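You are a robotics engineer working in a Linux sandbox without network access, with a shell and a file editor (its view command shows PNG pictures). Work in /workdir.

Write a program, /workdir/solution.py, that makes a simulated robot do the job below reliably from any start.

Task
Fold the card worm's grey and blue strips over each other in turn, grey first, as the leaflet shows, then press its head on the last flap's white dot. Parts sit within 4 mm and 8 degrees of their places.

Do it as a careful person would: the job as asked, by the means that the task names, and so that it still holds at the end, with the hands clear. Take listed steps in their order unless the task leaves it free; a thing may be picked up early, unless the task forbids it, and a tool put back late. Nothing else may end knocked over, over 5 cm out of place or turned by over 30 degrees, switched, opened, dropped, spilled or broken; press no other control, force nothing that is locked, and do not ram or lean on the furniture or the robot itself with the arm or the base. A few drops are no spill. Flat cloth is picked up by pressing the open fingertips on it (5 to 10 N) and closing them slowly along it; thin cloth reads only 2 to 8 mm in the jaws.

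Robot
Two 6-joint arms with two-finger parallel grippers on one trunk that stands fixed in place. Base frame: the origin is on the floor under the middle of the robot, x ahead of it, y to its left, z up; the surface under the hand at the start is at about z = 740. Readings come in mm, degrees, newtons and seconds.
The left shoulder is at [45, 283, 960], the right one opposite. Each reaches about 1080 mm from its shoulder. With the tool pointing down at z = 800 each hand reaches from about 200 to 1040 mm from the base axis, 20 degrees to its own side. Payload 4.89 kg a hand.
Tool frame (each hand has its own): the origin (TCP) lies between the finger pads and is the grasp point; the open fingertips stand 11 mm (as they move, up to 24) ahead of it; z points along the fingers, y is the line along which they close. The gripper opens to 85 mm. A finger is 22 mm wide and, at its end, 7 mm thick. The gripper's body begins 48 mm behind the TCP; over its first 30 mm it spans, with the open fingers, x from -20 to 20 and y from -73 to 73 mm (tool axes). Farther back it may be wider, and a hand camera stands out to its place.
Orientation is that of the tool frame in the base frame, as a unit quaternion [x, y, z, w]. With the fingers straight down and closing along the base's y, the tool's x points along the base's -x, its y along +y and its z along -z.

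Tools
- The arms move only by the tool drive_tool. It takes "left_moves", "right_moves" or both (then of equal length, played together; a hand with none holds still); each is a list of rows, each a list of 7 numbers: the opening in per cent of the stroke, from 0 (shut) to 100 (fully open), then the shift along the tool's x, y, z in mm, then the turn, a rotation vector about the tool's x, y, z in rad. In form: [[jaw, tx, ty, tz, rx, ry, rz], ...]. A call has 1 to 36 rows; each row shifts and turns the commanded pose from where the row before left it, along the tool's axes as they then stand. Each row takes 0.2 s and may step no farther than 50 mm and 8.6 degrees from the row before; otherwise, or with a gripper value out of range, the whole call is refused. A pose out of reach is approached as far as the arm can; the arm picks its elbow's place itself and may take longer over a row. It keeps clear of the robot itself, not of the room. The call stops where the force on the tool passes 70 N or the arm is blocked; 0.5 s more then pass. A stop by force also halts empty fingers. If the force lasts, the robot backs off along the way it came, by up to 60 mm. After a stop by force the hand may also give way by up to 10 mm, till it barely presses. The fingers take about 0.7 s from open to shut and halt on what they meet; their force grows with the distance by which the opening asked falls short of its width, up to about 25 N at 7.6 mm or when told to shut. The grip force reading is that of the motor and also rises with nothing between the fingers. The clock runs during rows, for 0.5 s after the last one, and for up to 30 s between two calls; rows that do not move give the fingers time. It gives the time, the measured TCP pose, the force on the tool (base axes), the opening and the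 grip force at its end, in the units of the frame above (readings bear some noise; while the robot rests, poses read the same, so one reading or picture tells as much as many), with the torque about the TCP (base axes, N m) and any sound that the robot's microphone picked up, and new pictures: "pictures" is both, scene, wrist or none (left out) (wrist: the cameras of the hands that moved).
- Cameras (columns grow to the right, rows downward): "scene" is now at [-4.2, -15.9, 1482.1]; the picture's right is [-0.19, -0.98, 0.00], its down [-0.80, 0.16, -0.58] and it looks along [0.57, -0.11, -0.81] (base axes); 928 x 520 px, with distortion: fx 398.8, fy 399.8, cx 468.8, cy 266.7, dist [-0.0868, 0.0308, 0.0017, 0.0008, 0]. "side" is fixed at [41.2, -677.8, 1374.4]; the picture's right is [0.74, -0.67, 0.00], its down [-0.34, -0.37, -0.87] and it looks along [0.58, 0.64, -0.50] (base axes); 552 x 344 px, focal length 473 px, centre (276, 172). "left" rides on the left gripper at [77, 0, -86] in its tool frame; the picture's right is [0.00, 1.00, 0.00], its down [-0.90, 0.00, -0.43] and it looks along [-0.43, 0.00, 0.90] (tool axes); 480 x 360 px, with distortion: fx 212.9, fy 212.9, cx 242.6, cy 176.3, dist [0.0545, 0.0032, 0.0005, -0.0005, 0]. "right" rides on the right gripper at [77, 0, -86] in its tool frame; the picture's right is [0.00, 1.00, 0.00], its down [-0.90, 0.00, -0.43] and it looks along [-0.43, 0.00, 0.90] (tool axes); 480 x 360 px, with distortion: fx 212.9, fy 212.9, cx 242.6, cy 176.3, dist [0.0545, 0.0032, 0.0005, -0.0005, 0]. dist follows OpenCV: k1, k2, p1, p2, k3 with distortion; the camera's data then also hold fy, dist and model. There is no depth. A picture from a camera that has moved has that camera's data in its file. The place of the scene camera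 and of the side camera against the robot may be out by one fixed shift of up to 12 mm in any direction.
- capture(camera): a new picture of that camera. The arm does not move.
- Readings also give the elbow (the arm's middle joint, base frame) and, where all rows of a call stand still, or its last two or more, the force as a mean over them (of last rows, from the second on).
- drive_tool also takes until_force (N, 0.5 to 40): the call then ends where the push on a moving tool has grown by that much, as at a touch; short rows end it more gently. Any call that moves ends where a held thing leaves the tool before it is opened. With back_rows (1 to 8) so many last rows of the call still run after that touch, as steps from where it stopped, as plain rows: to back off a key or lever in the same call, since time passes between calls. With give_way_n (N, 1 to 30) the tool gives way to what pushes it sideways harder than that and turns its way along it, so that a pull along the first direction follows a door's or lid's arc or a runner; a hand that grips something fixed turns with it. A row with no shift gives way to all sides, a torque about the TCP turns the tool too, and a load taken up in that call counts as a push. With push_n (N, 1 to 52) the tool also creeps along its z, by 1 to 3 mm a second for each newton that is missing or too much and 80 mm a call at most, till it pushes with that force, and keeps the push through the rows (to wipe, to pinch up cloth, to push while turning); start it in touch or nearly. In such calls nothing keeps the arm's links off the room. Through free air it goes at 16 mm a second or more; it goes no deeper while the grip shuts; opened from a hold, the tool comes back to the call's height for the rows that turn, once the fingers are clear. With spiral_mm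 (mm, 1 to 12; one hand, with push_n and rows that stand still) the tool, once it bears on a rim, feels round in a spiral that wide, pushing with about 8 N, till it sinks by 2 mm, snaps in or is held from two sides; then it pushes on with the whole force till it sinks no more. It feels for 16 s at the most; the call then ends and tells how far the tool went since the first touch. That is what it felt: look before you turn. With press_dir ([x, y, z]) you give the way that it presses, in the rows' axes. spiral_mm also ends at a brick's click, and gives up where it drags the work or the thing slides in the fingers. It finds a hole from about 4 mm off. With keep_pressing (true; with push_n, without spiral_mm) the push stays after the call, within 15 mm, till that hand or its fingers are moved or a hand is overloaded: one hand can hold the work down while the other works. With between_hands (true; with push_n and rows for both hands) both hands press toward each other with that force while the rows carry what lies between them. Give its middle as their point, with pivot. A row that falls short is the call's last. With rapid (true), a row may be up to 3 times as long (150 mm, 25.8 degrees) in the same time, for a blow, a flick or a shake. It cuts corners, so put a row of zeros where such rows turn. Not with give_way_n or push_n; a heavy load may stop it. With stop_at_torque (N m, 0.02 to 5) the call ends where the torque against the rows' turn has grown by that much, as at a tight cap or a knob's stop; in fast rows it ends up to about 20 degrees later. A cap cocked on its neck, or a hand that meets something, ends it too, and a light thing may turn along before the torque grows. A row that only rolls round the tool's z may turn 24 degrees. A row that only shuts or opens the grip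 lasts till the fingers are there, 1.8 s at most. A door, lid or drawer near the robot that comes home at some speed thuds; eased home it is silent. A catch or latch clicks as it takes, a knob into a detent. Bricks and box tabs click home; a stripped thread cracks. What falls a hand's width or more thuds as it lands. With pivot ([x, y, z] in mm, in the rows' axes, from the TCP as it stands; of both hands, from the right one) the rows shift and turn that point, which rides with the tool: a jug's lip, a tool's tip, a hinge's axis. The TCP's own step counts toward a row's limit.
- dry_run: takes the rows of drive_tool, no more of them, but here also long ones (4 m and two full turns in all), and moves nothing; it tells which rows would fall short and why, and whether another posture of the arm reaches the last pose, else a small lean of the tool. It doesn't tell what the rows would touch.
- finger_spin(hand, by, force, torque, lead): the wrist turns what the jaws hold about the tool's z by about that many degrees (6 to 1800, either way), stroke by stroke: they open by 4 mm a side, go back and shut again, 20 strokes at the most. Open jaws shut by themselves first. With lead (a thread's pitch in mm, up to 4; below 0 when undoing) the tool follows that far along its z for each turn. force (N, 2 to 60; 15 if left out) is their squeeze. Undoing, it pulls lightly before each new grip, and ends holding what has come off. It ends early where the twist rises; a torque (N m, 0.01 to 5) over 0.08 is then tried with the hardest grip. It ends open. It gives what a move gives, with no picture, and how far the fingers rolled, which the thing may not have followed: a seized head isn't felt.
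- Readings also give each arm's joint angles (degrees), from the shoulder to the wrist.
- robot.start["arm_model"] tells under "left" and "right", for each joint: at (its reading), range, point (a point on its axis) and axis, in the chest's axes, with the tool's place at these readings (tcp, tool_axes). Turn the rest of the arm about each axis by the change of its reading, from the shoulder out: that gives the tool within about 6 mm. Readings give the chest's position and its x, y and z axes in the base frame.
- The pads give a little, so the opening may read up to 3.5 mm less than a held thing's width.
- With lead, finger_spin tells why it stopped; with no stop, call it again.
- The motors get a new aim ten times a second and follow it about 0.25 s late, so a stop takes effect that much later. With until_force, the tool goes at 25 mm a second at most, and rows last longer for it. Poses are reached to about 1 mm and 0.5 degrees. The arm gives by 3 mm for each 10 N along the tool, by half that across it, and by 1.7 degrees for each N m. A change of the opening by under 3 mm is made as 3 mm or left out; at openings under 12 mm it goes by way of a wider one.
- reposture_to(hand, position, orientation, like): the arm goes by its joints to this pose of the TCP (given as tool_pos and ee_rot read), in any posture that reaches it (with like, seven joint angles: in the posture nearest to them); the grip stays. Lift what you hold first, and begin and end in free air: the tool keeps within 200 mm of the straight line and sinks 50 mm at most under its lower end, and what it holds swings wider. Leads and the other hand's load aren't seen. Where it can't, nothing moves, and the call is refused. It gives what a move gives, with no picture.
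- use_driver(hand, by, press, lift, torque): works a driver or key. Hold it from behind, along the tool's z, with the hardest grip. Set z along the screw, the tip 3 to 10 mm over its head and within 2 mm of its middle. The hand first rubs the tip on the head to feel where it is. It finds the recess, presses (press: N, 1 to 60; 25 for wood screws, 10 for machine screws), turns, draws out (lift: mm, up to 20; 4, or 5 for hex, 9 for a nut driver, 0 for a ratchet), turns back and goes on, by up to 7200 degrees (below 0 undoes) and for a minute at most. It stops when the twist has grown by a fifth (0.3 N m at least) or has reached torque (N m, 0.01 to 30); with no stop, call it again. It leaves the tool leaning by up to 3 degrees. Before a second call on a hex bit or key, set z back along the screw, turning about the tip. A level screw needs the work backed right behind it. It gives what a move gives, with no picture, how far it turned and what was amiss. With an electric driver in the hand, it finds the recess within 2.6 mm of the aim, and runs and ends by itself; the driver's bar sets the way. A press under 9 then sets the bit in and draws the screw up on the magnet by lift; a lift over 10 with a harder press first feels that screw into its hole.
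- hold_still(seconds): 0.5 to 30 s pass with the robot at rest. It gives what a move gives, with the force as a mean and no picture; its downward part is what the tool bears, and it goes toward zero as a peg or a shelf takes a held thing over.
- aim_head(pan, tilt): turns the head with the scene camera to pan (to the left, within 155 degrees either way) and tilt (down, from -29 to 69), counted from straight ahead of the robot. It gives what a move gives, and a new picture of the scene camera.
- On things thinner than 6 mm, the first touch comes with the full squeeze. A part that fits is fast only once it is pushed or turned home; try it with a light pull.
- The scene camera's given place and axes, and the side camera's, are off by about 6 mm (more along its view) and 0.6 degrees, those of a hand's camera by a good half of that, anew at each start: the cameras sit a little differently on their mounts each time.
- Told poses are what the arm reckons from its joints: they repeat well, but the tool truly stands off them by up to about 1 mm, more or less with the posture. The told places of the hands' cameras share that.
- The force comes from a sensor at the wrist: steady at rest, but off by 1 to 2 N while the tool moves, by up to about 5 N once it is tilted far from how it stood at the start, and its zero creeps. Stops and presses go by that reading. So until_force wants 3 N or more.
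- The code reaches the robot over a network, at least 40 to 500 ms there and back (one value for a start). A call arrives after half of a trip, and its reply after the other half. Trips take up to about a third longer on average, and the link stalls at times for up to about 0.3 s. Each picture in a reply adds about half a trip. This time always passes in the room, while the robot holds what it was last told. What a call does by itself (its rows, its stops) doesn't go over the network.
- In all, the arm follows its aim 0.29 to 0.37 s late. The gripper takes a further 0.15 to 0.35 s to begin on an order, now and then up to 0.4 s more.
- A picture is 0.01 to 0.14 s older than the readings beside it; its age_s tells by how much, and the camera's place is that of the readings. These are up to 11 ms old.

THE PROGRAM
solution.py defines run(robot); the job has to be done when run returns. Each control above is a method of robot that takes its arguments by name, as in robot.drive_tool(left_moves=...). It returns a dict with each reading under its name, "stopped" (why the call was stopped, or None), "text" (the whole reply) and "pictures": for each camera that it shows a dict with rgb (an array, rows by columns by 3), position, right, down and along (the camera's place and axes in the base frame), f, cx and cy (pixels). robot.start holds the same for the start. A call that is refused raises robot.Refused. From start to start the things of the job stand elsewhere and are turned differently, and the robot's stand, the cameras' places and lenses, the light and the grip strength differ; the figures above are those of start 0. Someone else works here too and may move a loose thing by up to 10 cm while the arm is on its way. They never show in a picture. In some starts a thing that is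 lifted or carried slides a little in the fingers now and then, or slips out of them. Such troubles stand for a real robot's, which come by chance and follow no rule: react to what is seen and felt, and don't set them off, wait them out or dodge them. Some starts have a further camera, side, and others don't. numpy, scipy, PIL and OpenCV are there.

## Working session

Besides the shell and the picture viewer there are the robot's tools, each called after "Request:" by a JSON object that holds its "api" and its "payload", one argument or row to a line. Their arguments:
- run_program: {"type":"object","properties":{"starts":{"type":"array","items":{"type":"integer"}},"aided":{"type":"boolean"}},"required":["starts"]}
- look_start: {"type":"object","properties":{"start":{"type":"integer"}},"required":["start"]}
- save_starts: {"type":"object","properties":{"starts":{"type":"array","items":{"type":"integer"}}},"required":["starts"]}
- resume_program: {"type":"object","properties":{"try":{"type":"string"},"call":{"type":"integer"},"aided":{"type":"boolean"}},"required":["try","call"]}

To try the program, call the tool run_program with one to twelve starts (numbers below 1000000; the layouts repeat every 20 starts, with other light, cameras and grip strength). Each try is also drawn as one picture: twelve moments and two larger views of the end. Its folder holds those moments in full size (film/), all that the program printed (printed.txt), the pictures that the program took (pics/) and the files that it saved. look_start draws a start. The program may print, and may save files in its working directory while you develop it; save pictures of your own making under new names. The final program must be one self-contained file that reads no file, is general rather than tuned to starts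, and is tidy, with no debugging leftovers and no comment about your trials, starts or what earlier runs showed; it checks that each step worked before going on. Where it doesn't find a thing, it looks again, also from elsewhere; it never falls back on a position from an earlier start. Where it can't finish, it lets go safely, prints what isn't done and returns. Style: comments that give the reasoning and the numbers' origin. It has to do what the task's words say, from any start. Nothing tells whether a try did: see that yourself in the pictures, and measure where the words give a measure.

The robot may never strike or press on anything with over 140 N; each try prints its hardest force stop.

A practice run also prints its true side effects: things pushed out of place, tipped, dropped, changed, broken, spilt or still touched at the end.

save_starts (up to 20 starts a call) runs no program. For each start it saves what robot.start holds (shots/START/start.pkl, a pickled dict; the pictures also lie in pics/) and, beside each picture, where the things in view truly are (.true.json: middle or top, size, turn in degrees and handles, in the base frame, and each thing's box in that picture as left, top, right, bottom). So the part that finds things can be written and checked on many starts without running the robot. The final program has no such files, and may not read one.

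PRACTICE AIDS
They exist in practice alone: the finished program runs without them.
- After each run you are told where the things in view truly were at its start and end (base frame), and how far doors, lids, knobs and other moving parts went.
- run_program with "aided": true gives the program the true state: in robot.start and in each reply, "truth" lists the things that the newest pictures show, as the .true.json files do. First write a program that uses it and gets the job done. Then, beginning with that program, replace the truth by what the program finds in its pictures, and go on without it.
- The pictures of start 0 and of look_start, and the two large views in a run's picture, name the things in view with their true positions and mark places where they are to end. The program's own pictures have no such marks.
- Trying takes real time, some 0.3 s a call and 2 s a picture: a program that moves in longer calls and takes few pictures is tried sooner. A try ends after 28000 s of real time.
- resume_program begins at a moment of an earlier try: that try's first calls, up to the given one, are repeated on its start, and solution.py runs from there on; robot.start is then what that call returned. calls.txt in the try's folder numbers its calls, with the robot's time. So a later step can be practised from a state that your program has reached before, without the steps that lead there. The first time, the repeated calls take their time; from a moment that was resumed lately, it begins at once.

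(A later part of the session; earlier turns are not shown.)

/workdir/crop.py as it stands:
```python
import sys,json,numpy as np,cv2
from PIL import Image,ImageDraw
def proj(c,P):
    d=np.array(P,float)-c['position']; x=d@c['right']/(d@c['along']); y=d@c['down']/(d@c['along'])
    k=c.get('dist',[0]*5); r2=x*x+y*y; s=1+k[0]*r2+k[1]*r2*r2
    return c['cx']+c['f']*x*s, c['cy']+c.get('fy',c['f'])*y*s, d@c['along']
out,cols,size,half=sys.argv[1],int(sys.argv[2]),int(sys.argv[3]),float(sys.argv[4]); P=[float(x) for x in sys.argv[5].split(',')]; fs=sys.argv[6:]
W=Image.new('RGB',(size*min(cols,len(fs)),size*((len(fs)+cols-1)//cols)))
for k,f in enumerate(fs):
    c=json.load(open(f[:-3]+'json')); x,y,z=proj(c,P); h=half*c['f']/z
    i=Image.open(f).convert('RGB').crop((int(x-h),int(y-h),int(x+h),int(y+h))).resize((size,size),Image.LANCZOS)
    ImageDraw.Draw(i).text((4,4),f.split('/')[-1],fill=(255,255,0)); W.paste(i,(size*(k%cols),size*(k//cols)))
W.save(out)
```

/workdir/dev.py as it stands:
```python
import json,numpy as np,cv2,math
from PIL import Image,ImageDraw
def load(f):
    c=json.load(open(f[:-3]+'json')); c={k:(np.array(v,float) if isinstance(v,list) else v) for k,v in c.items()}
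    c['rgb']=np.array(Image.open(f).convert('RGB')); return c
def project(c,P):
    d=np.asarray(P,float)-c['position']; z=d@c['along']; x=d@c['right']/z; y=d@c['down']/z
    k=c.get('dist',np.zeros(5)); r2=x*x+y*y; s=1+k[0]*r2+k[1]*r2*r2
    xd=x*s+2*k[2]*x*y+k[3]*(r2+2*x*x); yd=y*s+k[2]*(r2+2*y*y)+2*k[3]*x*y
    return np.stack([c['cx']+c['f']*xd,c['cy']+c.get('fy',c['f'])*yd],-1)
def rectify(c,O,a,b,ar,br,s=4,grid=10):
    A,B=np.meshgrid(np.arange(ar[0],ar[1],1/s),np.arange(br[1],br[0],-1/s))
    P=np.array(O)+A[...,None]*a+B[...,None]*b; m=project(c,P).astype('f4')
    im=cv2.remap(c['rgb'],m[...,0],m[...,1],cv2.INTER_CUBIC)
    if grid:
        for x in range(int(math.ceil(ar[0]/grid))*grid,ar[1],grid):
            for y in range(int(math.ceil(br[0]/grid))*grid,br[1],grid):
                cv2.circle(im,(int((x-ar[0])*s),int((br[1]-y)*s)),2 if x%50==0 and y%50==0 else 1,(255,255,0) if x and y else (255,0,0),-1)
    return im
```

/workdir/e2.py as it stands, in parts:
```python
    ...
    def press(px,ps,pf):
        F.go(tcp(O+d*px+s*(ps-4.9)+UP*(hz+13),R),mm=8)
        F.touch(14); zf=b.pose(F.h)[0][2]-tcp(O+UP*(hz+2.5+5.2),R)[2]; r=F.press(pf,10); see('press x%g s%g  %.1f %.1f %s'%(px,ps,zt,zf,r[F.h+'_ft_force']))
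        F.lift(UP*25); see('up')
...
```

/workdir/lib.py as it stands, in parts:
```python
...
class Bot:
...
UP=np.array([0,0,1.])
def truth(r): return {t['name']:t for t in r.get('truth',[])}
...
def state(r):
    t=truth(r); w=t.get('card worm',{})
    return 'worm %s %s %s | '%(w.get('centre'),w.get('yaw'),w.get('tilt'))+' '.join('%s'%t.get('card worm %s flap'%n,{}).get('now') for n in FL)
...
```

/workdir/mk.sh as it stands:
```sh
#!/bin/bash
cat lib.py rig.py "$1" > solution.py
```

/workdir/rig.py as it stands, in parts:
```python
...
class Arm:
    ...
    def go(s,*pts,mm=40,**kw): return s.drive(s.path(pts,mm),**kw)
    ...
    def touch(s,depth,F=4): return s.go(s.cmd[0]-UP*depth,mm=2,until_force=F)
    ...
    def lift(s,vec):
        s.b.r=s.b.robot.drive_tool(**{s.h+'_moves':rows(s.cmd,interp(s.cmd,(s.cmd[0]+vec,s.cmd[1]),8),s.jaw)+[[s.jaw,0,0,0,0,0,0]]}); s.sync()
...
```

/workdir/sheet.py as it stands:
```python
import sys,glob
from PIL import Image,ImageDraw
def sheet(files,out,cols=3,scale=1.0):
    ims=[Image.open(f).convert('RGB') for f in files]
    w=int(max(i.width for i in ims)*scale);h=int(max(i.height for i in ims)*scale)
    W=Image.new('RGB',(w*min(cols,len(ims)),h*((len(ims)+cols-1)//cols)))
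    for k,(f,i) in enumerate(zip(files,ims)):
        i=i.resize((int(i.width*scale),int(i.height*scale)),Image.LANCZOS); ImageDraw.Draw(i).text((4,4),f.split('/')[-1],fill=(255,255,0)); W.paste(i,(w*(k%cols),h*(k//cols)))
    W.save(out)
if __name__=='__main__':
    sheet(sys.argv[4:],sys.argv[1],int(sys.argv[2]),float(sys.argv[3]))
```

```bash
cd /workdir && grep -v "^left_\|^right\|^chest\|^head pan" runs/018_start9/printed.txt | head -90; cp e3.py e3_ok.py
```

```text
# moved [409, -9, 762.0] -45.0 0 | 184.0 179.1 2.0 0.7 0.7 0.0 0.0
FOLD 3
# held 27.8 27.8 [409, -9, 762.0] -45.0 0 | 184.0 180.9 2.0 0.8 0.7 0.0 0.0
# in [409, -9, 762.0] -45.0 0 | 183.6 180.8 1.9 0.8 0.7 0.0 0.0
# A [409, -9, 762.0] -45.0 0 | 179.3 180.0 -68.0 0.8 -0.1 0.0 0.1
# A free [409, -9, 762.0] -45.0 0 | 180.1 180.7 -32.9 0.8 -0.1 0.0 0.1
# B in [409, -9, 762.0] -45.0 0 | 180.2 180.7 -32.9 0.8 -0.1 0.0 0.1
# B [409, -9, 762.0] -45.0 0 | 179.7 180.4 -123.4 0.8 -0.7 0.0 0.1
# let go [409, -9, 762.0] -45.0 0 | 179.2 176.9 -123.0 0.8 -0.7 0.0 0.1
# C [409, -9, 762.0] -45.0 0 | 180.2 178.8 -166.6 0.8 -1.0 0.0 0.0
# press 10.3 35.9 28.0 [-4.4, 0.5, 27.8] [409, -9, 762.0] -45.0 0 | 180.9 180.7 -180.7 0.7 -1.0 0.0 0
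# up [409, -9, 762.0] -45.0 0 | 179.3 178.6 -171.1 0.7 -1.0 0.0 0
# end [409, -10, 762.0] -45.0 0 | 179.2 178.1 -170.8 0.7 -1.0 0.0 0
FOLD 4
# held 29.0 28.4 [409, -10, 762.0] -45.0 0 | 180.8 180.7 -180.7 0.7 -1.0 0.0 0
# in [409, -10, 762.0] -45.0 0 | 180.8 180.7 -180.7 0.7 -1.0 0.0 0
# A [409, -10, 762.0] -45.0 0 | 180.8 180.1 -180.6 -69.2 -1.0 0 0
# A free [409, -10, 762.0] -45.0 0 | 180.8 180.7 -180.7 -37.0 -1.0 0 0
# B in [409, -10, 762.0] -45.0 0 | 180.8 180.7 -180.7 -37.0 -1.0 0 0
# B [409, -10, 762.0] -45.0 0 | 180.8 180.7 -180.7 -122.1 -1.0 -0.1 0
# let go [409, -10, 762.0] -45.0 0 | 179.3 179.3 -172.8 -121.3 -1.0 -0.1 0
# C [409, -10, 762.0] -45.0 0 | 179.3 180.0 -178.5 -164.8 -0.9 -0.1 0
# press 10.4 31.1 30.0 [-2.9, -1.2, 27.6] [409, -10, 762.0] -45.0 0 | 180.8 181.0 -180.8 -181.4 -0.9 -0.1 0
# up [409, -10, 762.0] -45.0 0 | 179.3 178.4 -177.1 -165.9 -0.9 -0.1 0
# end [409, -10, 762.0] -45.0 0 | 179.3 178.4 -177.1 -165.8 -0.9 -0.1 0
FOLD 5
# held 31.0 30.9 [409, -10, 762.0] -45.0 0 | 180.7 180.9 -180.7 -181.3 -0.8 -0.1 0
# in [410, -10, 762.0] -45.0 0 | 180.7 180.9 -180.7 -181.3 -0.8 -0.1 0
# A [410, -10, 762.0] -45.0 0 | 180.7 180.9 -180.3 -180.9 68.6 -0.1 0.0
# A free [410, -10, 762.0] -45.0 0 | 180.7 180.9 -180.7 -181.3 35.6 -0.1 0.0
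# B in [410, -10, 762.0] -45.0 0 | 180.7 180.9 -180.7 -181.3 35.6 -0.1 0.0
# B [410, -10, 762.0] -45.0 0 | 180.7 180.9 -180.7 -181.3 119.5 -0.1 0.2
# let go [410, -10, 762.0] -45.0 0 | 180.7 180.0 -179.2 -172.4 118.8 -0.1 0.2
# C [410, -10, 762.0] -45.0 0 | 180.7 180.0 -179.2 -177.7 163.1 -0.1 0.2
# press 10.5 33.0 32.1 [-2.1, -3.0, 27.8] [410, -10, 762.0] -45.0 0 | 180.0 180.7 -181.0 -180.7 181.4 -0.1 0.2
# up [410, -10, 762.0] -45.0 0 | 179.3 178.5 -177.7 -176.8 174.6 -0.1 0.2
# end [410, -10, 762.0] -45.0 0 | 179.3 178.5 -177.7 -176.8 174.3 -0.1 0.2
FOLD 6
# held 33.3 33.1 [410, -10, 762.0] -45.0 0 | 179.9 180.6 -181.0 -180.6 181.3 -0.1 0.2
# in [410, -10, 762.0] -45.0 0 | 180.0 180.6 -181.0 -180.6 181.3 -0.1 0.2
# A [410, -10, 762.0] -45.0 0 | 180.0 180.7 -181.0 -180.3 181.0 69.8 0.2
# A free [411, -10, 762.0] -45.0 0 | 180.0 180.7 -181.0 -180.7 181.3 38.0 0.2
# B in [411, -10, 762.0] -45.0 0 | 180.0 180.7 -181.0 -180.7 181.3 38.0 0.2
# B [411, -10, 762.0] -45.0 0 | 180.0 180.7 -181.0 -180.4 181.1 121.4 0.2
# let go [411, -10, 762.0] -45.0 0 | 180.0 180.6 -179.9 -178.8 172.7 121.0 0.2
# C [411, -10, 762.0] -45.0 0 | 180.7 180.7 -180.0 -180.1 177.9 163.0 0.2
# press 10.3 34.5 32.9 [-5.1, -3.2, 28.5] [411, -10, 762.0] -45.0 0 | 180.9 180.8 -181.0 -181.8 180.7 180.9 0.2
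# up [411, -10, 762.0] -45.0 0 | 179.3 178.5 -177.7 -176.9 176.4 168.9 0.2
# end [411, -10, 762.0] -45.0 0 | 179.3 178.5 -177.7 -176.9 176.4 168.9 0.2
FOLD 7
# held 34.6 34.4 [411, -10, 762.0] -45.0 0 | 180.8 180.7 -180.9 -181.6 180.7 179.9 0.2
# in [411, -10, 762.0] -45.0 0 | 180.8 180.7 -180.9 -181.6 180.7 180.0 0.2
# A [411, -10, 762.0] -45.0 0 | 180.8 180.7 -180.9 -181.6 180.2 179.8 -70.0
# A free [411, -10, 762.0] -45.0 0 | 180.8 180.7 -180.9 -181.6 180.7 180.0 -38.1
# B in [411, -10, 762.0] -45.0 0 | 180.8 180.7 -180.9 -181.6 180.7 180.0 -38.1
# B [411, -10, 762.0] -45.0 0 | 180.8 180.7 -180.9 -181.6 180.6 180.0 -120.8
# let go [411, -10, 762.0] -45.0 0 | 179.5 179.9 -180.6 -179.8 179.2 172.6 -119.9
# C [411, -9, 762.0] -45.0 0 | 179.4 180.1 -180.7 -180.0 180.0 177.8 -162.0
# press 10.2 36.7 36.2 [-7.2, 0.8, 27.2] [411, -10, 762.0] -45.0 0 | 180.8 181.0 -180.7 -181.5 181.3 180.5 -181.4
# up [411, -10, 762.0] -45.0 0 | 179.3 178.5 -177.7 -176.9 176.8 176.1 -163.6
# end [411, -10, 762.0] -45.0 0 | 179.3 178.5 -177.7 -176.9 176.8 176.1 -163.6
    first grey [ 0. -1. 27.] pivot [23. -0. 26.] 179.3
    first blue [ 1. -0. 29.] pivot [ 0. 22. 27.] 178.5
    second grey [ 1. -0. 32.] pivot [-22.  -0.  29.] -177.7
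    second blue [ 1. -0. 35.] pivot [  1. -23.  32.] -176.9
    third grey [ 0. -1. 37.] pivot [23.  1. 35.] 176.8
    third blue [  1. -13.  41.] pivot [ 0. 22. 37.] 176.1
    last grey [ 8. -0. 50.] pivot [-22.  -0.  40.] -163.6
# head [411, -10, 762.0] -45.0 0 | 179.3 178.5 -177.7 -176.9 176.8 176.1 -163.6
{'name': 'worm head', 'centre': [398.0, -215.0, 772.0], 'size': [42.0, 42.0, 46.0], 'yaw': 98.0, 'tilt': 0, 'foot_top_z': [749.0, 795.0]}
head w 40.0
# gripped [411, -10, 762.0] -45.0 0 | 179.3 178.5 -177.7 -176.9 176.8 176.1 -163.6
{'name': 'worm head', 'centre': [398.0, -215.0, 772.0], 'size': [42.0, 42.0, 46.0], 'yaw': 98.0, 'tilt': 0, 'foot_top_z': [749.0, 796.0]}
t: 410.3
stopped in row 9 (right hand): the force on the tool changed by as much as was asked; the commanded pose now lies on the row's line, as far along as the tool got
# touch [411, -10, 762.0] -45.0 0 | 180.7 180.7 -180.4 -181.1 180.9 180.4 -181.3
t: 413.0
# pressed [411, -9, 762.0] -45.0 0 | 180.8 180.9 -180.8 -181.5 181.2 180.7 -181.7
{'name': 'worm head', 'centre': [402.0, 1.0, 810.0], 'size': [42.0, 42.0, 46.0], 'yaw': 135.0, 'tilt': 0, 'foot_top_z': [787.0, 833.0]}
# done [411, -9, 762.0] -45.0 0 | 180.7 180.7 -180.6 -181.3 180.8 180.6 -181.4
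    first grey [-1. -0. 26.] pivot [22. -0. 26.] 180.7
    first blue [-1. -0. 28.] pivot [-1. 23. 27.] 180.7
    second grey [-1. -0. 30.] pivot [-23.  -0.  28.] -180.6
    second blue [-1. -0. 32.] pivot [ -1. -23.  30.] -181.3
    third grey [-1. -0. 34.] pivot [22. -0. 32.] 180.8
    third blue [ -1. -13.  36.] pivot [-1. 23. 34.] 180.6
    last grey [ 9. -0. 37.] pivot [-23.  -0.  36.] -181.4
{'name': 'worm head', 'centre': [402.0, 1.0, 810.0], 'size': [42.0, 42.0, 46.0], 'yaw': 135.0, 'tilt': 1, 'foot_top_z': [787.0, 834.0]}
```

View /workdir/runs/018_start9/film.png

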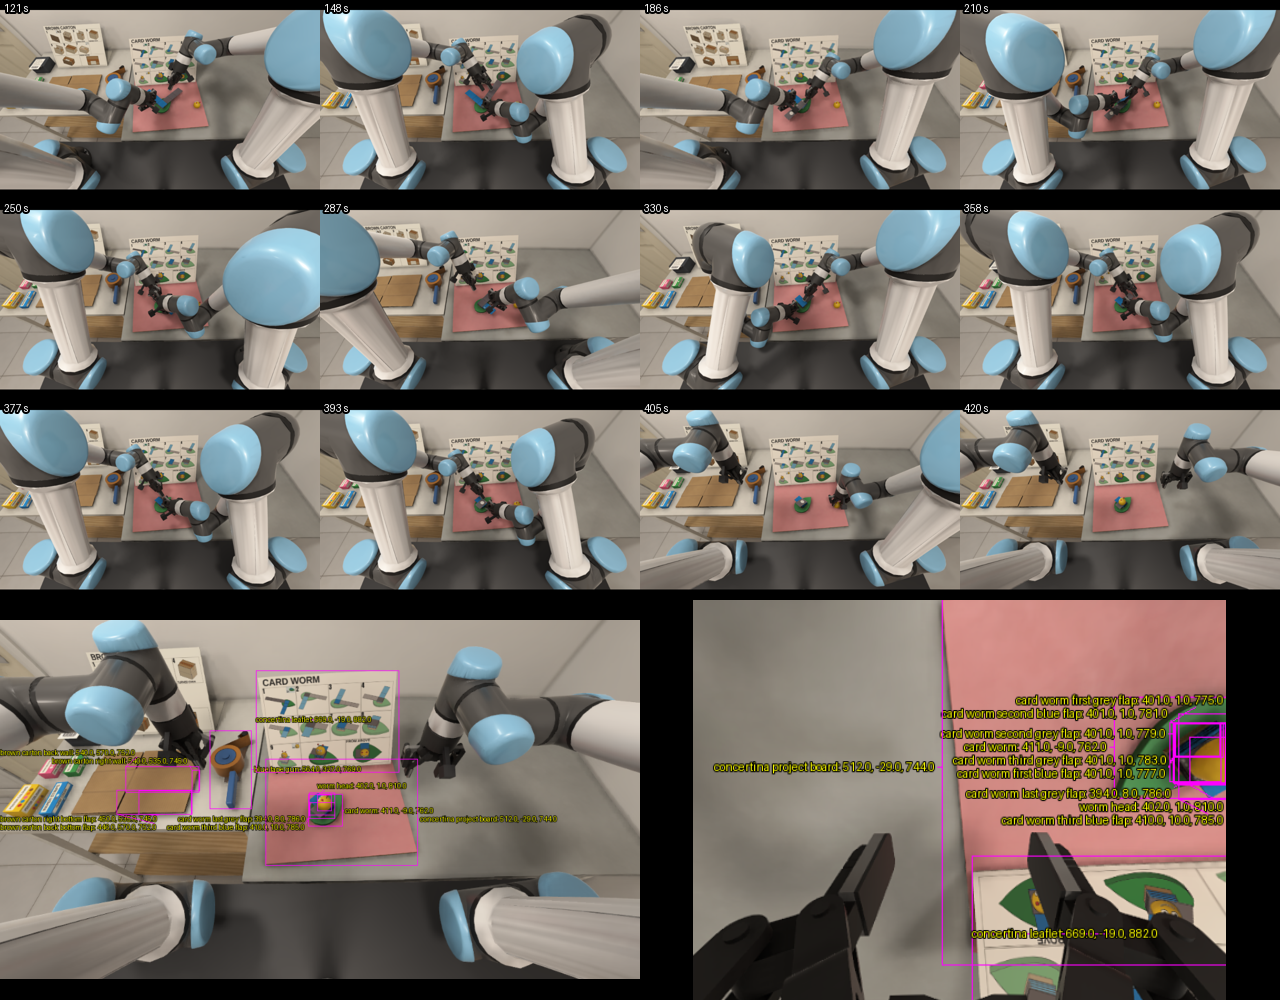

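```bash
cd /workdir
tail -22 runs/018_start9/calls.txt | tr '\n' ';'; python - <<'EOF'
import pickle
st=pickle.load(open('/workdir/shots/9/start.pkl','rb'))
print(st['arm_model']['right']['range'], st['arm_model']['right']['at']); print([k for k in st]); print({k:(v if k!='rgb' else v.shape) for k,v in st['pictures']['right'].items()})
EOF
python crop.py /tmp/c.png 2 500 90 401,0,780 $(ls runs/018_start9/pics/*_scene.png | tail -5 | sed -n '1p;5p')
```

```text
253 392.8 s drive_tool;254 392.8 s capture;255 394.5 s drive_tool;256 394.6 s capture;257 395.6 s drive_tool;258 397.1 s drive_tool;259 398.5 s drive_tool;260 398.5 s capture;261 400.9 s drive_tool;262 401.0 s capture;263 402.6 s drive_tool;264 404.7 s drive_tool;265 404.7 s capture;266 408.0 s drive_tool;267 410.3 s drive_tool;268 410.4 s capture;269 413.0 s drive_tool;270 413.1 s capture;271 415.4 s drive_tool;272 417.8 s drive_tool;273 419.9 s drive_tool;274 419.9 s capture;[[-170.0, 170.0], [-95.0, 112.0], [0.0, 0.0], [2.0, 164.0], [-66.0, 273.0], [-170.0, 170.0], [-175.0, 175.0]] [4.15, 16.03, 0.0, 84.39, 100.41, 90.0, 4.14]
['stopped', 'text', 't', 'left_tool_pos', 'left_ee_rot', 'left_ft_force', 'left_ft_torque', 'left_grip_width', 'left_finger_force', 'left_joint angles', 'left_elbow', 'right_tool_pos', 'right_ee_rot', 'right_ft_force', 'right_ft_torque', 'right_grip_width', 'right_finger_force', 'right_joint angles', 'right_elbow', 'chest position', 'chest axes', 'head pan, tilt', 'pictures', 'arm_model']
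{'position': array([ 574.6, -243.1, 1142.5]), 'right': array([2.e-04, 1.e+00, 2.e-04]), 'down': array([ 9.027e-01, -2.000e-04,  4.303e-01]), 'along': array([ 4.303e-01,  2.000e-04, -9.027e-01]), 'f': 212.9, 'cx': 242.6, 'cy': 176.3, 'fy': 212.9, 'dist': array([ 0.0545,  0.0032,  0.0005, -0.0005,  0.    ]), 'model': 'radial', 'age_s': 0.044, 'rgb': (360, 480, 3)}
```

View /tmp/c.png

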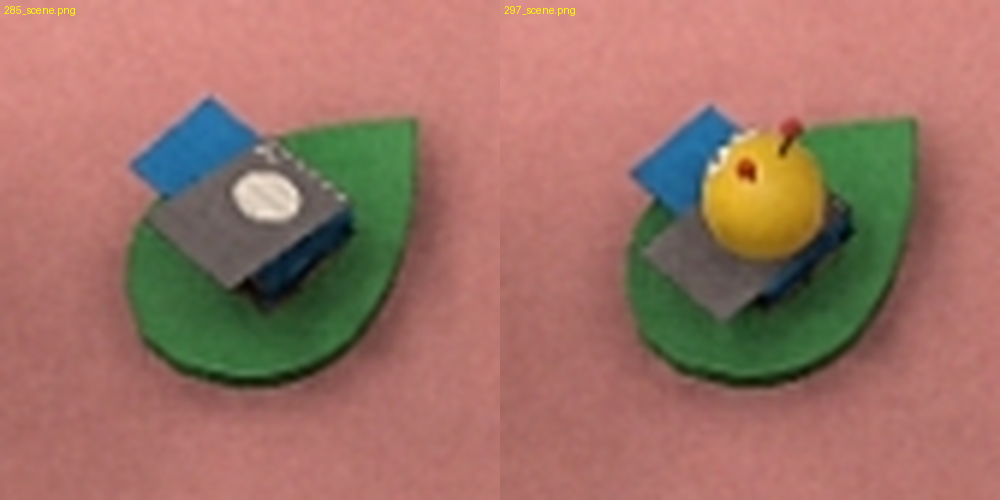

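```bash
cd /workdir
cat > e5.py <<'EOF'
def run(robot):
    b=Bot(robot); Rt=Arm(b,'right'); Rt.jaw=0
    def see(tag):
        r=robot.capture(camera='scene'); h=truth(r)['worm head']; print('#',tag,state(r)[5:].replace('.0,',',').replace('-0.0','0'),h['centre'],h['yaw'],h['tilt'],b.r['right_tool_pos'],b.r.get('right_mean force'),[l for l in b.r['text'].split('\n') if 'sound' in l or 'heard' in l or 'click' in l]); return r
    see('start'); top=Rt.cmd[0].copy()
    for F in (2,5,8,12,16,22,30):
        Rt.touch(20,3); r=Rt.press(F,10,False); see('press %g'%F)
        Rt.lift(UP*10); Rt.go(top+UP*6,mm=5); b.r=robot.hold_still(seconds=1); see('   up')
EOF
./mk.sh e5.py && python -c "import solution"
```

```text
(no output)
```

Request:
{"api": "resume_program", "payload": {
  "try": "runs/018_start9",
  "call": 266,
  "aided": true
}}

```text
start 9: the program ran to its end; ended at 476 s after 50 calls; force stops 0; side effects: worm head is still touched; picture: runs/019_start9/film.png
truly, at the start (base frame, mm): card worm middle [469.0, -77.0, 762.0], turned -86.0 degrees; worm head middle [371.0, 79.0, 772.0], turned 98.0 degrees; concertina leaflet middle [669.0, -19.0, 882.0], turned -86.0 degrees; blue tape gun middle [564.0, 327.0, 769.0], turned 5.0 degrees; card worm last grey flap middle [455.0, 126.0, 766.0], turned to -0.0 degrees (shut -180.0, open 0.0); card worm third grey flap middle [459.0, 72.0, 769.0], turned to -0.0 degrees (shut 180.0, open 0.0); card worm second grey flap middle [462.0, 27.0, 771.0], turned to -0.6 degrees (shut -180.0, open 0.0); card worm first grey flap middle [465.0, -18.0, 773.0], turned to -2.1 degrees (shut 180.0, open 0.0); concertina project board middle [511.0, -29.0, 744.0], turned -86.0 degrees;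 card worm first blue flap middle [423.0, -66.0, 774.0], turned to -0.5 degrees (shut 180.0, open 0.0); card worm second blue flap middle [378.0, -69.0, 773.0], turned to -0.0 degrees (shut -180.0, open 0.0)
truly, at the end (base frame, mm): card worm middle [411.0, -9.0, 762.0], turned -45.0 degrees; worm head middle [402.0, 0.0, 827.0], turned 135.0 degrees; card worm last grey flap middle [395.0, 7.0, 799.0], turned to -163.8 degrees (shut -180.0, open 0.0); card worm third blue flap middle [409.0, 10.0, 790.0], turned to 176.1 degrees (shut 180.0, open 0.0); card worm third grey flap middle [401.0, 1.0, 786.0], turned to 176.8 degrees (shut 180.0, open 0.0); card worm second blue flap middle [401.0, 1.0, 784.0], turned to -176.9 degrees (shut -180.0, open 0.0); card worm second grey flap middle [401.0, 1.0, 781.0], turned to -177.7 degrees (shut -180.0, open 0.0); card worm first blue flap middle [401.0, 1.0, 778.0], turned to 178.5 degrees (shut 180.0, open 0.0); card worm first grey flap middle [401.0, 1.0, 776.0], turned to 179.3 degrees (shut 180.0, open 0.0); concertina project board middle [512.0, -29.0, 744.0], turned -86.0 degrees; concertina leaflet middle [669.0, -19.0, 882.0], turned -86.0 degrees; blue tape gun middle [564.0, 327.0, 769.0], turned 5.0 degrees; brown carton right bottom flap middle [450.0, 535.0, 745.0], turned to -0.0 degrees (shut 90.0, open 0.0); brown carton back bottom flap middle [446.0, 570.0, 752.0], turned to 0.0 degrees (shut 90.0, open 0.0); brown carton right wall middle [540.0, 535.0, 745.0], turned to 2.0 degrees (shut 90.0, open 0.0); brown carton back wall middle [540.0, 570.0, 752.0], turned to 178.0 degrees (shut 90.0, open 0.0)
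truly, parts that move: card worm last grey flap turns from -180 (shut) to 0 (open) degrees: -0 at the start, -181.9 to 0.2 on the way, -163.8 at the end; card worm third grey flap turns from 180 (shut) to 0 (open) degrees: -0 at the start, -1 to 181.4 on the way, 176.8 at the end; card worm second grey flap turns from -180 (shut) to 0 (open) degrees: -0.6 at the start, -181 to 2 on the way, -177.7 at the end; card worm first grey flap turns from 180 (shut) to 0 (open) degrees: -2.1 at the start, -2.1 to 184 on the way, 179.3 at the end; card worm first blue flap turns from 180 (shut) to 0 (open) degrees: -0.5 at the start, -0.5 to 181 on the way, 178.5 at the end; card worm second blue flap turns from -180 (shut) to 0 (open) degrees: -0 at the start, -181.8 to 0.8 on the way, -176.9 at the end; card worm third blue flap turns from 180 (shut) to 0 (open) degrees: 0 at the start, -0.1 to 180.9 on the way, 176.1 at the end; brown carton right bottom flap turns from 90 (shut) to 0 (open) degrees: -0 at the start, -0 to -0 on the way, -0 at the end
# start [411, -10, 762.0] -45.0 0 | 179.3 178.5 -177.7 -176.9 176.8 176.2 -166.0 [402.0, 1.0, 824.0] 135.0 0 [401.4, 0.4, 826.8] None []
# press 2 [411, -10, 762.0] -45.0 0 | 180.7 180.7 -180.3 -181.0 180.8 180.3 -181.3 [402.0, 1.0, 810.0] 135.0 0 [401.4, 0.7, 813.4] [-0.04, 0.44, 1.47] []
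#    up [411, -10, 762.0] -45.0 0 | 179.3 178.5 -177.7 -176.9 176.8 176.1 -163.8 [402.0, 1.0, 830.0] 135.0 0 [401.1, 0.3, 832.7] [-0.48, 0.13, -0.6] []
# press 5 [411, -9, 762.0] -45.0 0 | 180.7 180.8 -180.7 -181.4 181.1 180.6 -181.4 [402.0, 0.0, 810.0] 135.0 0 [401.5, 0.3, 813.3] [-0.87, -0.14, 4.25] []
#    up [415, -13, 775.0] -45.0 12 | 179.2 178.4 -177.5 -176.6 176.5 176.0 -166.6 [402.0, 1.0, 830.0] 135.0 0 [401.2, 1.0, 832.7] [-0.34, 0.29, -0.96] []
# press 8 [411, -9, 762.0] -45.0 0 | 180.7 180.8 -180.7 -181.4 181.1 180.6 -181.5 [403.0, 1.0, 810.0] 135.0 0 [402.0, 0.6, 813.0] [-1.45, -0.29, 6.38] []
#    up [414, -13, 775.0] -45.0 12 | 179.2 178.4 -177.5 -176.6 176.5 176.0 -166.7 [402.0, 1.0, 829.0] 135.0 0 [400.9, 0.5, 832.4] [-0.28, 0.09, -1.05] []
# press 12 [411, -9, 762.0] -45.0 0 | 180.7 180.9 -180.7 -181.4 181.2 180.7 -181.6 [402.0, 1.0, 810.0] 135.0 0 [401.5, 0.9, 812.9] [-2.09, -0.5, 9.28] []
#    up [415, -13, 776.0] -45.0 12 | 179.2 178.4 -177.5 -176.6 176.5 175.9 -166.3 [402.0, 1.0, 830.0] 135.0 0 [401.1, 0.6, 832.8] [-0.68, 0.0, -0.92] []
# press 16 [411, -9, 762.0] -45.0 0 | 180.8 180.9 -180.8 -181.5 181.2 180.7 -181.7 [403.0, 1.0, 810.0] 135.0 0 [402.0, 0.5, 812.9] [-3.56, -1.25, 13.57] []
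#    up [411, -9, 762.0] -45.0 0 | 179.3 178.5 -177.7 -176.9 176.8 176.1 -163.8 [402.0, 0.0, 829.0] 135.0 0 [401.0, -0.6, 832.0] [-0.52, 0.39, -0.8] []
# press 22 [412, -9, 762.0] -45.0 0 | 180.8 180.9 -180.8 -181.6 181.3 180.7 -181.8 [402.0, 0.0, 810.0] 135.0 0 [401.3, -0.2, 812.8] [-4.81, -2.03, 19.08] []
#    up [412, -9, 762.0] -45.0 0 | 179.3 178.5 -177.7 -176.9 176.8 176.1 -163.8 [402.0, 1.0, 829.0] 135.0 0 [401.0, 0.7, 832.4] [-0.33, 0.07, -0.48] []
# press 30 [412, -8, 762.0] -45.0 0 | 180.8 181.0 -180.9 -181.7 181.2 180.8 -181.9 [402.0, 1.0, 810.0] 135.0 1 [401.6, 1.1, 812.7] [-4.87, -1.4, 25.84] []
off right 2.7 [36.5, 21.3, 0.0, 115.1, 136.1, 90.0, -0.2] [-0.3, 0.1, -0.7] []
#    up [411, -9, 762.0] -45.0 0 | 179.3 178.5 -177.7 -176.9 176.8 176.1 -163.8 [402.0, 0.0, 827.0] 135.0 0 [401.2, -0.3, 830.1] [-0.34, 0.16, -0.63] []
```

```bash
cd /workdir && sed -i 's/for F in (2,5,8,12,16,22,30)/for F in (22,8,8,8,8,8,8)/' e5.py && ./mk.sh e5.py
```

```text
(no output)
```

Request:
{"api": "resume_program", "payload": {
  "try": "runs/018_start9",
  "call": 266,
  "aided": true
}}

```text
start 9: the program ran to its end; ended at 475 s after 50 calls; force stops 0; side effects: worm head is still touched; picture: runs/020_start9/film.png
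truly, at the start (base frame, mm): card worm middle [469.0, -77.0, 762.0], turned -86.0 degrees; worm head middle [371.0, 79.0, 772.0], turned 98.0 degrees; concertina leaflet middle [669.0, -19.0, 882.0], turned -86.0 degrees; blue tape gun middle [564.0, 327.0, 769.0], turned 5.0 degrees; card worm last grey flap middle [455.0, 126.0, 766.0], turned to -0.0 degrees (shut -180.0, open 0.0); card worm third grey flap middle [459.0, 72.0, 769.0], turned to -0.0 degrees (shut 180.0, open 0.0); card worm second grey flap middle [462.0, 27.0, 771.0], turned to -0.6 degrees (shut -180.0, open 0.0); card worm first grey flap middle [465.0, -18.0, 773.0], turned to -2.1 degrees (shut 180.0, open 0.0); concertina project board middle [511.0, -29.0, 744.0], turned -86.0 degrees; card worm first blue flap middle [423.0, -66.0, 774.0], turned to -0.5 degrees (shut 180.0, open 0.0); card worm second blue flap middle [378.0, -69.0, 773.0], turned to -0.0 degrees (shut -180.0, open 0.0)
truly, at the end (base frame, mm): card worm middle [413.0, -14.0, 775.0], turned -44.0 degrees; worm head middle [401.0, 1.0, 829.0], turned 135.0 degrees; card worm last grey flap middle [392.0, 7.0, 805.0], turned to -166.9 degrees (shut -180.0, open 0.0); card worm third blue flap middle [408.0, 9.0, 800.0], turned to 176.0 degrees (shut 180.0, open 0.0); card worm third grey flap middle [400.0, -1.0, 796.0], turned to 176.5 degrees (shut 180.0, open 0.0); card worm second blue flap middle [400.0, -1.0, 794.0], turned to -176.6 degrees (shut -180.0, open 0.0); card worm second grey flap middle [400.0, -1.0, 791.0], turned to -177.5 degrees (shut -180.0, open 0.0); card worm first blue flap middle [401.0, -2.0, 788.0], turned to 178.4 degrees (shut 180.0, open 0.0); card worm first grey flap middle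 [401.0, -2.0, 786.0], turned to 179.2 degrees (shut 180.0, open 0.0); concertina project board middle [512.0, -29.0, 744.0], turned -86.0 degrees; concertina leaflet middle [669.0, -19.0, 882.0], turned -86.0 degrees; blue tape gun middle [564.0, 327.0, 769.0], turned 5.0 degrees; brown carton right bottom flap middle [450.0, 535.0, 745.0], turned to -0.0 degrees (shut 90.0, open 0.0); brown carton back bottom flap middle [446.0, 570.0, 752.0], turned to 0.0 degrees (shut 90.0, open 0.0); brown carton right wall middle [540.0, 535.0, 745.0], turned to 2.0 degrees (shut 90.0, open 0.0); brown carton back wall middle [540.0, 570.0, 752.0], turned to 178.0 degrees (shut 90.0, open 0.0)
truly, parts that move: card worm last grey flap turns from -180 (shut) to 0 (open) degrees: -0 at the start, -181.7 to -0 on the way, -166.9 at the end; card worm third grey flap turns from 180 (shut) to 0 (open) degrees: -0 at the start, -0 to 181.3 on the way, 176.5 at the end; card worm second grey flap turns from -180 (shut) to 0 (open) degrees: -0.6 at the start, -180.8 to -0.6 on the way, -177.5 at the end; card worm first grey flap turns from 180 (shut) to 0 (open) degrees: -2.1 at the start, -2.1 to 180.8 on the way, 179.2 at the end; card worm first blue flap turns from 180 (shut) to 0 (open) degrees: -0.5 at the start, -0.5 to 180.9 on the way, 178.4 at the end; card worm second blue flap turns from -180 (shut) to 0 (open) degrees: -0 at the start, -176.6 to -0 on the way, -176.6 at the end; card worm third blue flap turns from 180 (shut) to 0 (open) degrees: 176.2 at the start, 175.9 to 180.7 on the way, 176 at the end; brown carton right bottom flap turns from 90 (shut) to 0 (open) degrees: -0 at the start, -0 to -0 on the way, -0 at the end
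# start [411, -10, 762.0] -45.0 0 | 179.3 178.5 -177.7 None 176.8 176.2 -166.0 [402.0, 1.0, 824.0] 135.0 0 [401.4, 0.4, 826.8] None []
# press 22 [411, -10, 762.0] -45.0 0 | 180.8 180.9 -180.8 None 181.3 180.7 -181.7 [402.0, 1.0, 810.0] 135.0 0 [401.9, 0.8, 812.7] [-4.07, -0.1, 19.01] []
#    up [410, -10, 762.0] -44.0 0 | 179.3 178.5 -177.7 None 176.8 176.1 -163.8 [403.0, 0.0, 830.0] 135.0 0 [401.9, -0.0, 832.4] [-0.51, -0.23, -0.3] []
# press 8 [411, -10, 762.0] -44.0 0 | 180.7 180.8 -180.7 None 181.2 180.6 -181.5 [403.0, 1.0, 810.0] 135.0 0 [402.1, 0.6, 813.2] [-1.6, -0.53, 6.94] []
#    up [410, -10, 762.0] -45.0 0 | 179.3 178.5 -177.7 None 176.8 176.1 -163.8 [402.0, 1.0, 829.0] 135.0 0 [401.0, 0.1, 831.9] [-0.33, 0.17, -0.3] []
# press 8 [410, -10, 762.0] -44.0 0 | 180.7 180.8 -180.7 None 181.1 180.7 -181.6 [402.0, 1.0, 810.0] 135.0 0 [401.5, 0.6, 813.1] [-1.77, -0.72, 7.11] []
#    up [414, -14, 776.0] -44.0 12 | 179.2 178.4 -177.5 None 176.5 175.9 -166.2 [402.0, 1.0, 830.0] 135.0 0 [401.3, 0.3, 833.1] [-0.31, -0.02, -1.19] []
# press 8 [410, -10, 762.0] -44.0 0 | 180.7 180.8 -180.7 None 181.1 180.7 -181.6 [403.0, 1.0, 810.0] 135.0 0 [401.8, 0.7, 813.1] [-1.58, -0.74, 6.38] []
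#    up [414, -14, 776.0] -44.0 12 | 179.2 178.4 -177.5 None 176.5 175.9 -166.2 [401.0, 1.0, 830.0] 135.0 0 [400.9, 0.3, 833.3] [-0.8, 0.26, -1.12] []
# press 8 [410, -10, 762.0] -44.0 0 | 180.7 180.8 -180.7 None 181.1 180.6 -181.5 [402.0, 1.0, 810.0] 135.0 0 [401.3, 0.6, 813.2] [-1.75, -0.7, 6.05] []
#    up [414, -14, 775.0] -44.0 11 | 179.2 178.4 -177.5 None 176.5 176.0 -166.8 [402.0, 1.0, 829.0] 135.0 0 [400.8, 0.5, 832.4] [-0.29, -0.11, -0.93] []
# press 8 [409, -10, 762.0] -44.0 0 | 180.7 180.8 -180.7 None 181.1 180.6 -181.5 [401.0, 1.0, 810.0] 135.0 0 [400.5, 0.3, 813.2] [-1.75, -0.38, 5.88] []
#    up [414, -14, 775.0] -44.0 12 | 179.2 178.4 -177.5 None 176.5 176.0 -166.6 [402.0, 1.0, 830.0] 135.0 0 [401.3, 0.2, 832.8] [-0.24, 0.57, -1.06] []
# press 8 [411, -10, 762.0] -44.0 0 | 180.7 180.8 -180.7 None 181.1 180.7 -181.6 [403.0, 1.0, 810.0] 135.0 0 [402.0, 0.5, 813.2] [-1.57, -0.76, 6.22] []
#    up [413, -14, 775.0] -44.0 11 | 179.2 178.4 -177.5 None 176.5 176.0 -166.9 [401.0, 1.0, 829.0] 135.0 0 [400.8, 0.3, 832.4] [-0.24, 0.26, -0.97] []
```

```bash
cd /workdir
cat > c1.py <<'EOF'
from dev import *
import sys
np.set_printoptions(precision=2,suppress=True,linewidth=200)
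def az(a): return np.array([math.cos(math.radians(a)),math.sin(math.radians(a)),0.])
UP=np.array([0,0,1.])
for i in range(20):
    c=load(f'shots/{i}/pics/000_scene.png'); T={t['name']:t for t in json.load(open(f'shots/{i}/pics/000_scene.true.json'))['things']}
    w=T['card worm']; u=az(w['yaw']+180); v=np.cross(UP,u); O=np.array(w['centre'])+14.7*u; O[2]=749
    b=np.array(T['concertina project board']['centre']); b[2]=749
    im=cv2.GaussianBlur(c['rgb'].astype('f4'),(0,0),1)
    def col(P):
        m=project(c,np.array(P)).round().astype(int); m=m[(m[:,0]>=0)&(m[:,0]<928)&(m[:,1]>=0)&(m[:,1]<520)]; x=np.median(im[m[:,1],m[:,0]],0)+4; return np.array([np.log(x[0]/x[1]),np.log(x[2]/x[1]),np.log(x.mean())])
    pk=col([b+[x,y,0] for x in range(-240,40,20) for y in range(-200,200,20)])
    out=dict(green=col([O-u*x+UP*12 for x in range(40,60,3)]),blue=col([O+v*x+UP*24 for x in range(40,160,3)]),grey=col([O+u*x+UP*22 for x in range(40,140,3)]),yel=col([np.array(T['worm head']['centre'])+[x,y,0] for x in(-6,0,6) for y in (-6,0,6)]),table=col([b+[x,-260,-9] for x in range(-100,100,20)]))
    print(i,pk,*[f'{k} {x-pk}' for k,x in out.items()])
EOF
python c1.py; python sheet.py /tmp/s.png 4 0.45 $(for i in $(seq 0 19); do echo shots/$i/pics/000_scene.png; done)
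```

```text
0 [ 0.41 -0.    4.99] green [-1.06 -0.57 -0.51] blue [-1.31  0.37 -0.37] grey [-0.31  0.   -0.37] yel [-0.18 -1.27 -0.01] table [-0.38 -0.05  0.02]
1 [ 0.44 -0.03  4.87] green [-1.05 -0.57 -0.5 ] blue [-1.33  0.38 -0.33] grey [-0.31  0.   -0.38] yel [-0.17 -1.37 -0.14] table [-0.4  -0.05  0.12]
2 [ 0.39 -0.02  5.03] green [-1.09 -0.6  -0.46] blue [-1.25  0.36 -0.27] grey [-0.28  0.01 -0.26] yel [-0.08 -0.74 -0.04] table [-0.35 -0.04  0.02]
3 [ 0.39 -0.05  4.98] green [-1.07 -0.57 -0.41] blue [-1.31  0.38 -0.32] grey [-0.31  0.02 -0.27] yel [-0.2  -0.93 -0.01] table [-0.38 -0.03 -0.03]
4 [ 0.4  -0.06  5.05] green [-1.04 -0.59 -0.48] blue [-1.27  0.36 -0.25] grey [-0.29  0.   -0.35] yel [-0.22 -0.86  0.04] table [-0.36 -0.04 -0.04]
5 [ 0.37 -0.03  4.89] green [-1.06 -0.56 -0.34] blue [-1.28  0.38 -0.24] grey [-0.3   0.02 -0.24] yel [-0.16 -1.11 -0.05] table [-0.36 -0.03 -0.03]
6 [ 0.43 -0.06  4.92] green [-0.69 -0.39 -0.64] blue [-1.28  0.39 -0.24] grey [-0.04 -0.03 -0.63] yel [-0.08 -1.17 -0.38] table [-0.38 -0.03  0.06]
7 [ 0.42 -0.03  5.01] green [-1.06 -0.57 -0.41] blue [-1.29  0.38 -0.27] grey [-0.29  0.01 -0.34] yel [-0.15 -1.03 -0.08] table [-0.36 -0.05 -0.1 ]
8 [ 0.47 -0.06  4.92] green [-1.08 -0.6  -0.68] blue [-1.28  0.38 -0.23] grey [-0.3  -0.   -0.37] yel [-0.13 -0.85 -0.15] table [-0.38 -0.05  0.08]
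9 [ 0.43 -0.05  4.97] green [-1.06 -0.54 -0.41] blue [-1.32  0.39 -0.34] grey [-0.31  0.02 -0.25] yel [-0.18 -1.25 -0.03] table [-0.38 -0.04  0.02]
10 [ 0.37 -0.    4.9 ] green [-1.12 -0.63 -0.54] blue [-1.24  0.34 -0.35] grey [-0.19 -0.03 -0.27] yel [-0.01 -0.09 -0.06] table [-0.37 -0.05  0.12]
11 [ 0.46 -0.03  4.9 ] green [-1.   -0.58 -0.39] blue [-1.26  0.38 -0.29] grey [-0.24  0.01 -0.36] yel [-0.13 -1.08 -0.16] table [-0.36 -0.05  0.01]
12 [ 0.4  -0.05  5.05] green [-0.43 -0.32 -0.21] blue [ 0.03  0.02 -0.32] grey [-0.3   0.   -0.36] yel [ 0.07 -0.11 -0.26] table [-0.33 -0.06 -0.1 ]
13 [ 0.44 -0.03  5.01] green [-1.07 -0.6  -0.63] blue [-1.3   0.36 -0.35] grey [-0.31 -0.   -0.43] yel [-0.19 -1.12  0.07] table [-0.37 -0.05  0.02]
14 [ 0.46 -0.05  5.01] green [-0.91 -0.55 -0.53] blue [-1.25  0.38 -0.36] grey [-0.04 -0.04 -0.74] yel [-0.13 -1.4  -0.32] table [-0.37 -0.05  0.01]
15 [ 0.45 -0.05  4.98] green [-1.07 -0.59 -0.42] blue [-1.3   0.38 -0.34] grey [-0.31  0.02 -0.23] yel [-0.18 -1.14 -0.08] table [-0.38 -0.02  0.01]
16 [ 0.47 -0.01  5.  ] green [-1.06 -0.54 -0.58] blue [-1.26  0.35 -0.25] grey [-0.31  0.01 -0.34] yel [-0.18 -1.25 -0.01] table [-0.38 -0.04  0.04]
17 [ 0.42 -0.07  5.03] green [-1.04 -0.59 -0.46] blue [-1.25  0.38 -0.33] grey [-0.29  0.02 -0.48] yel [-0.2  -0.91 -0.05] table [-0.35 -0.05 -0.11]
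18 [ 0.38 -0.05  5.02] green [-1.05 -0.61 -0.4 ] blue [-1.23  0.33 -0.22] grey [-0.27 -0.02 -0.44] yel [-0.13 -1.11 -0.01] table [-0.34 -0.05  0.  ]
19 [0.34 0.02 5.06] green [-1.01 -0.54 -0.37] blue [-1.26  0.36 -0.33] grey [-0.29  0.03 -0.28] yel [-0.11 -1.22 -0.26] table [-0.36 -0.04 -0.03]
```

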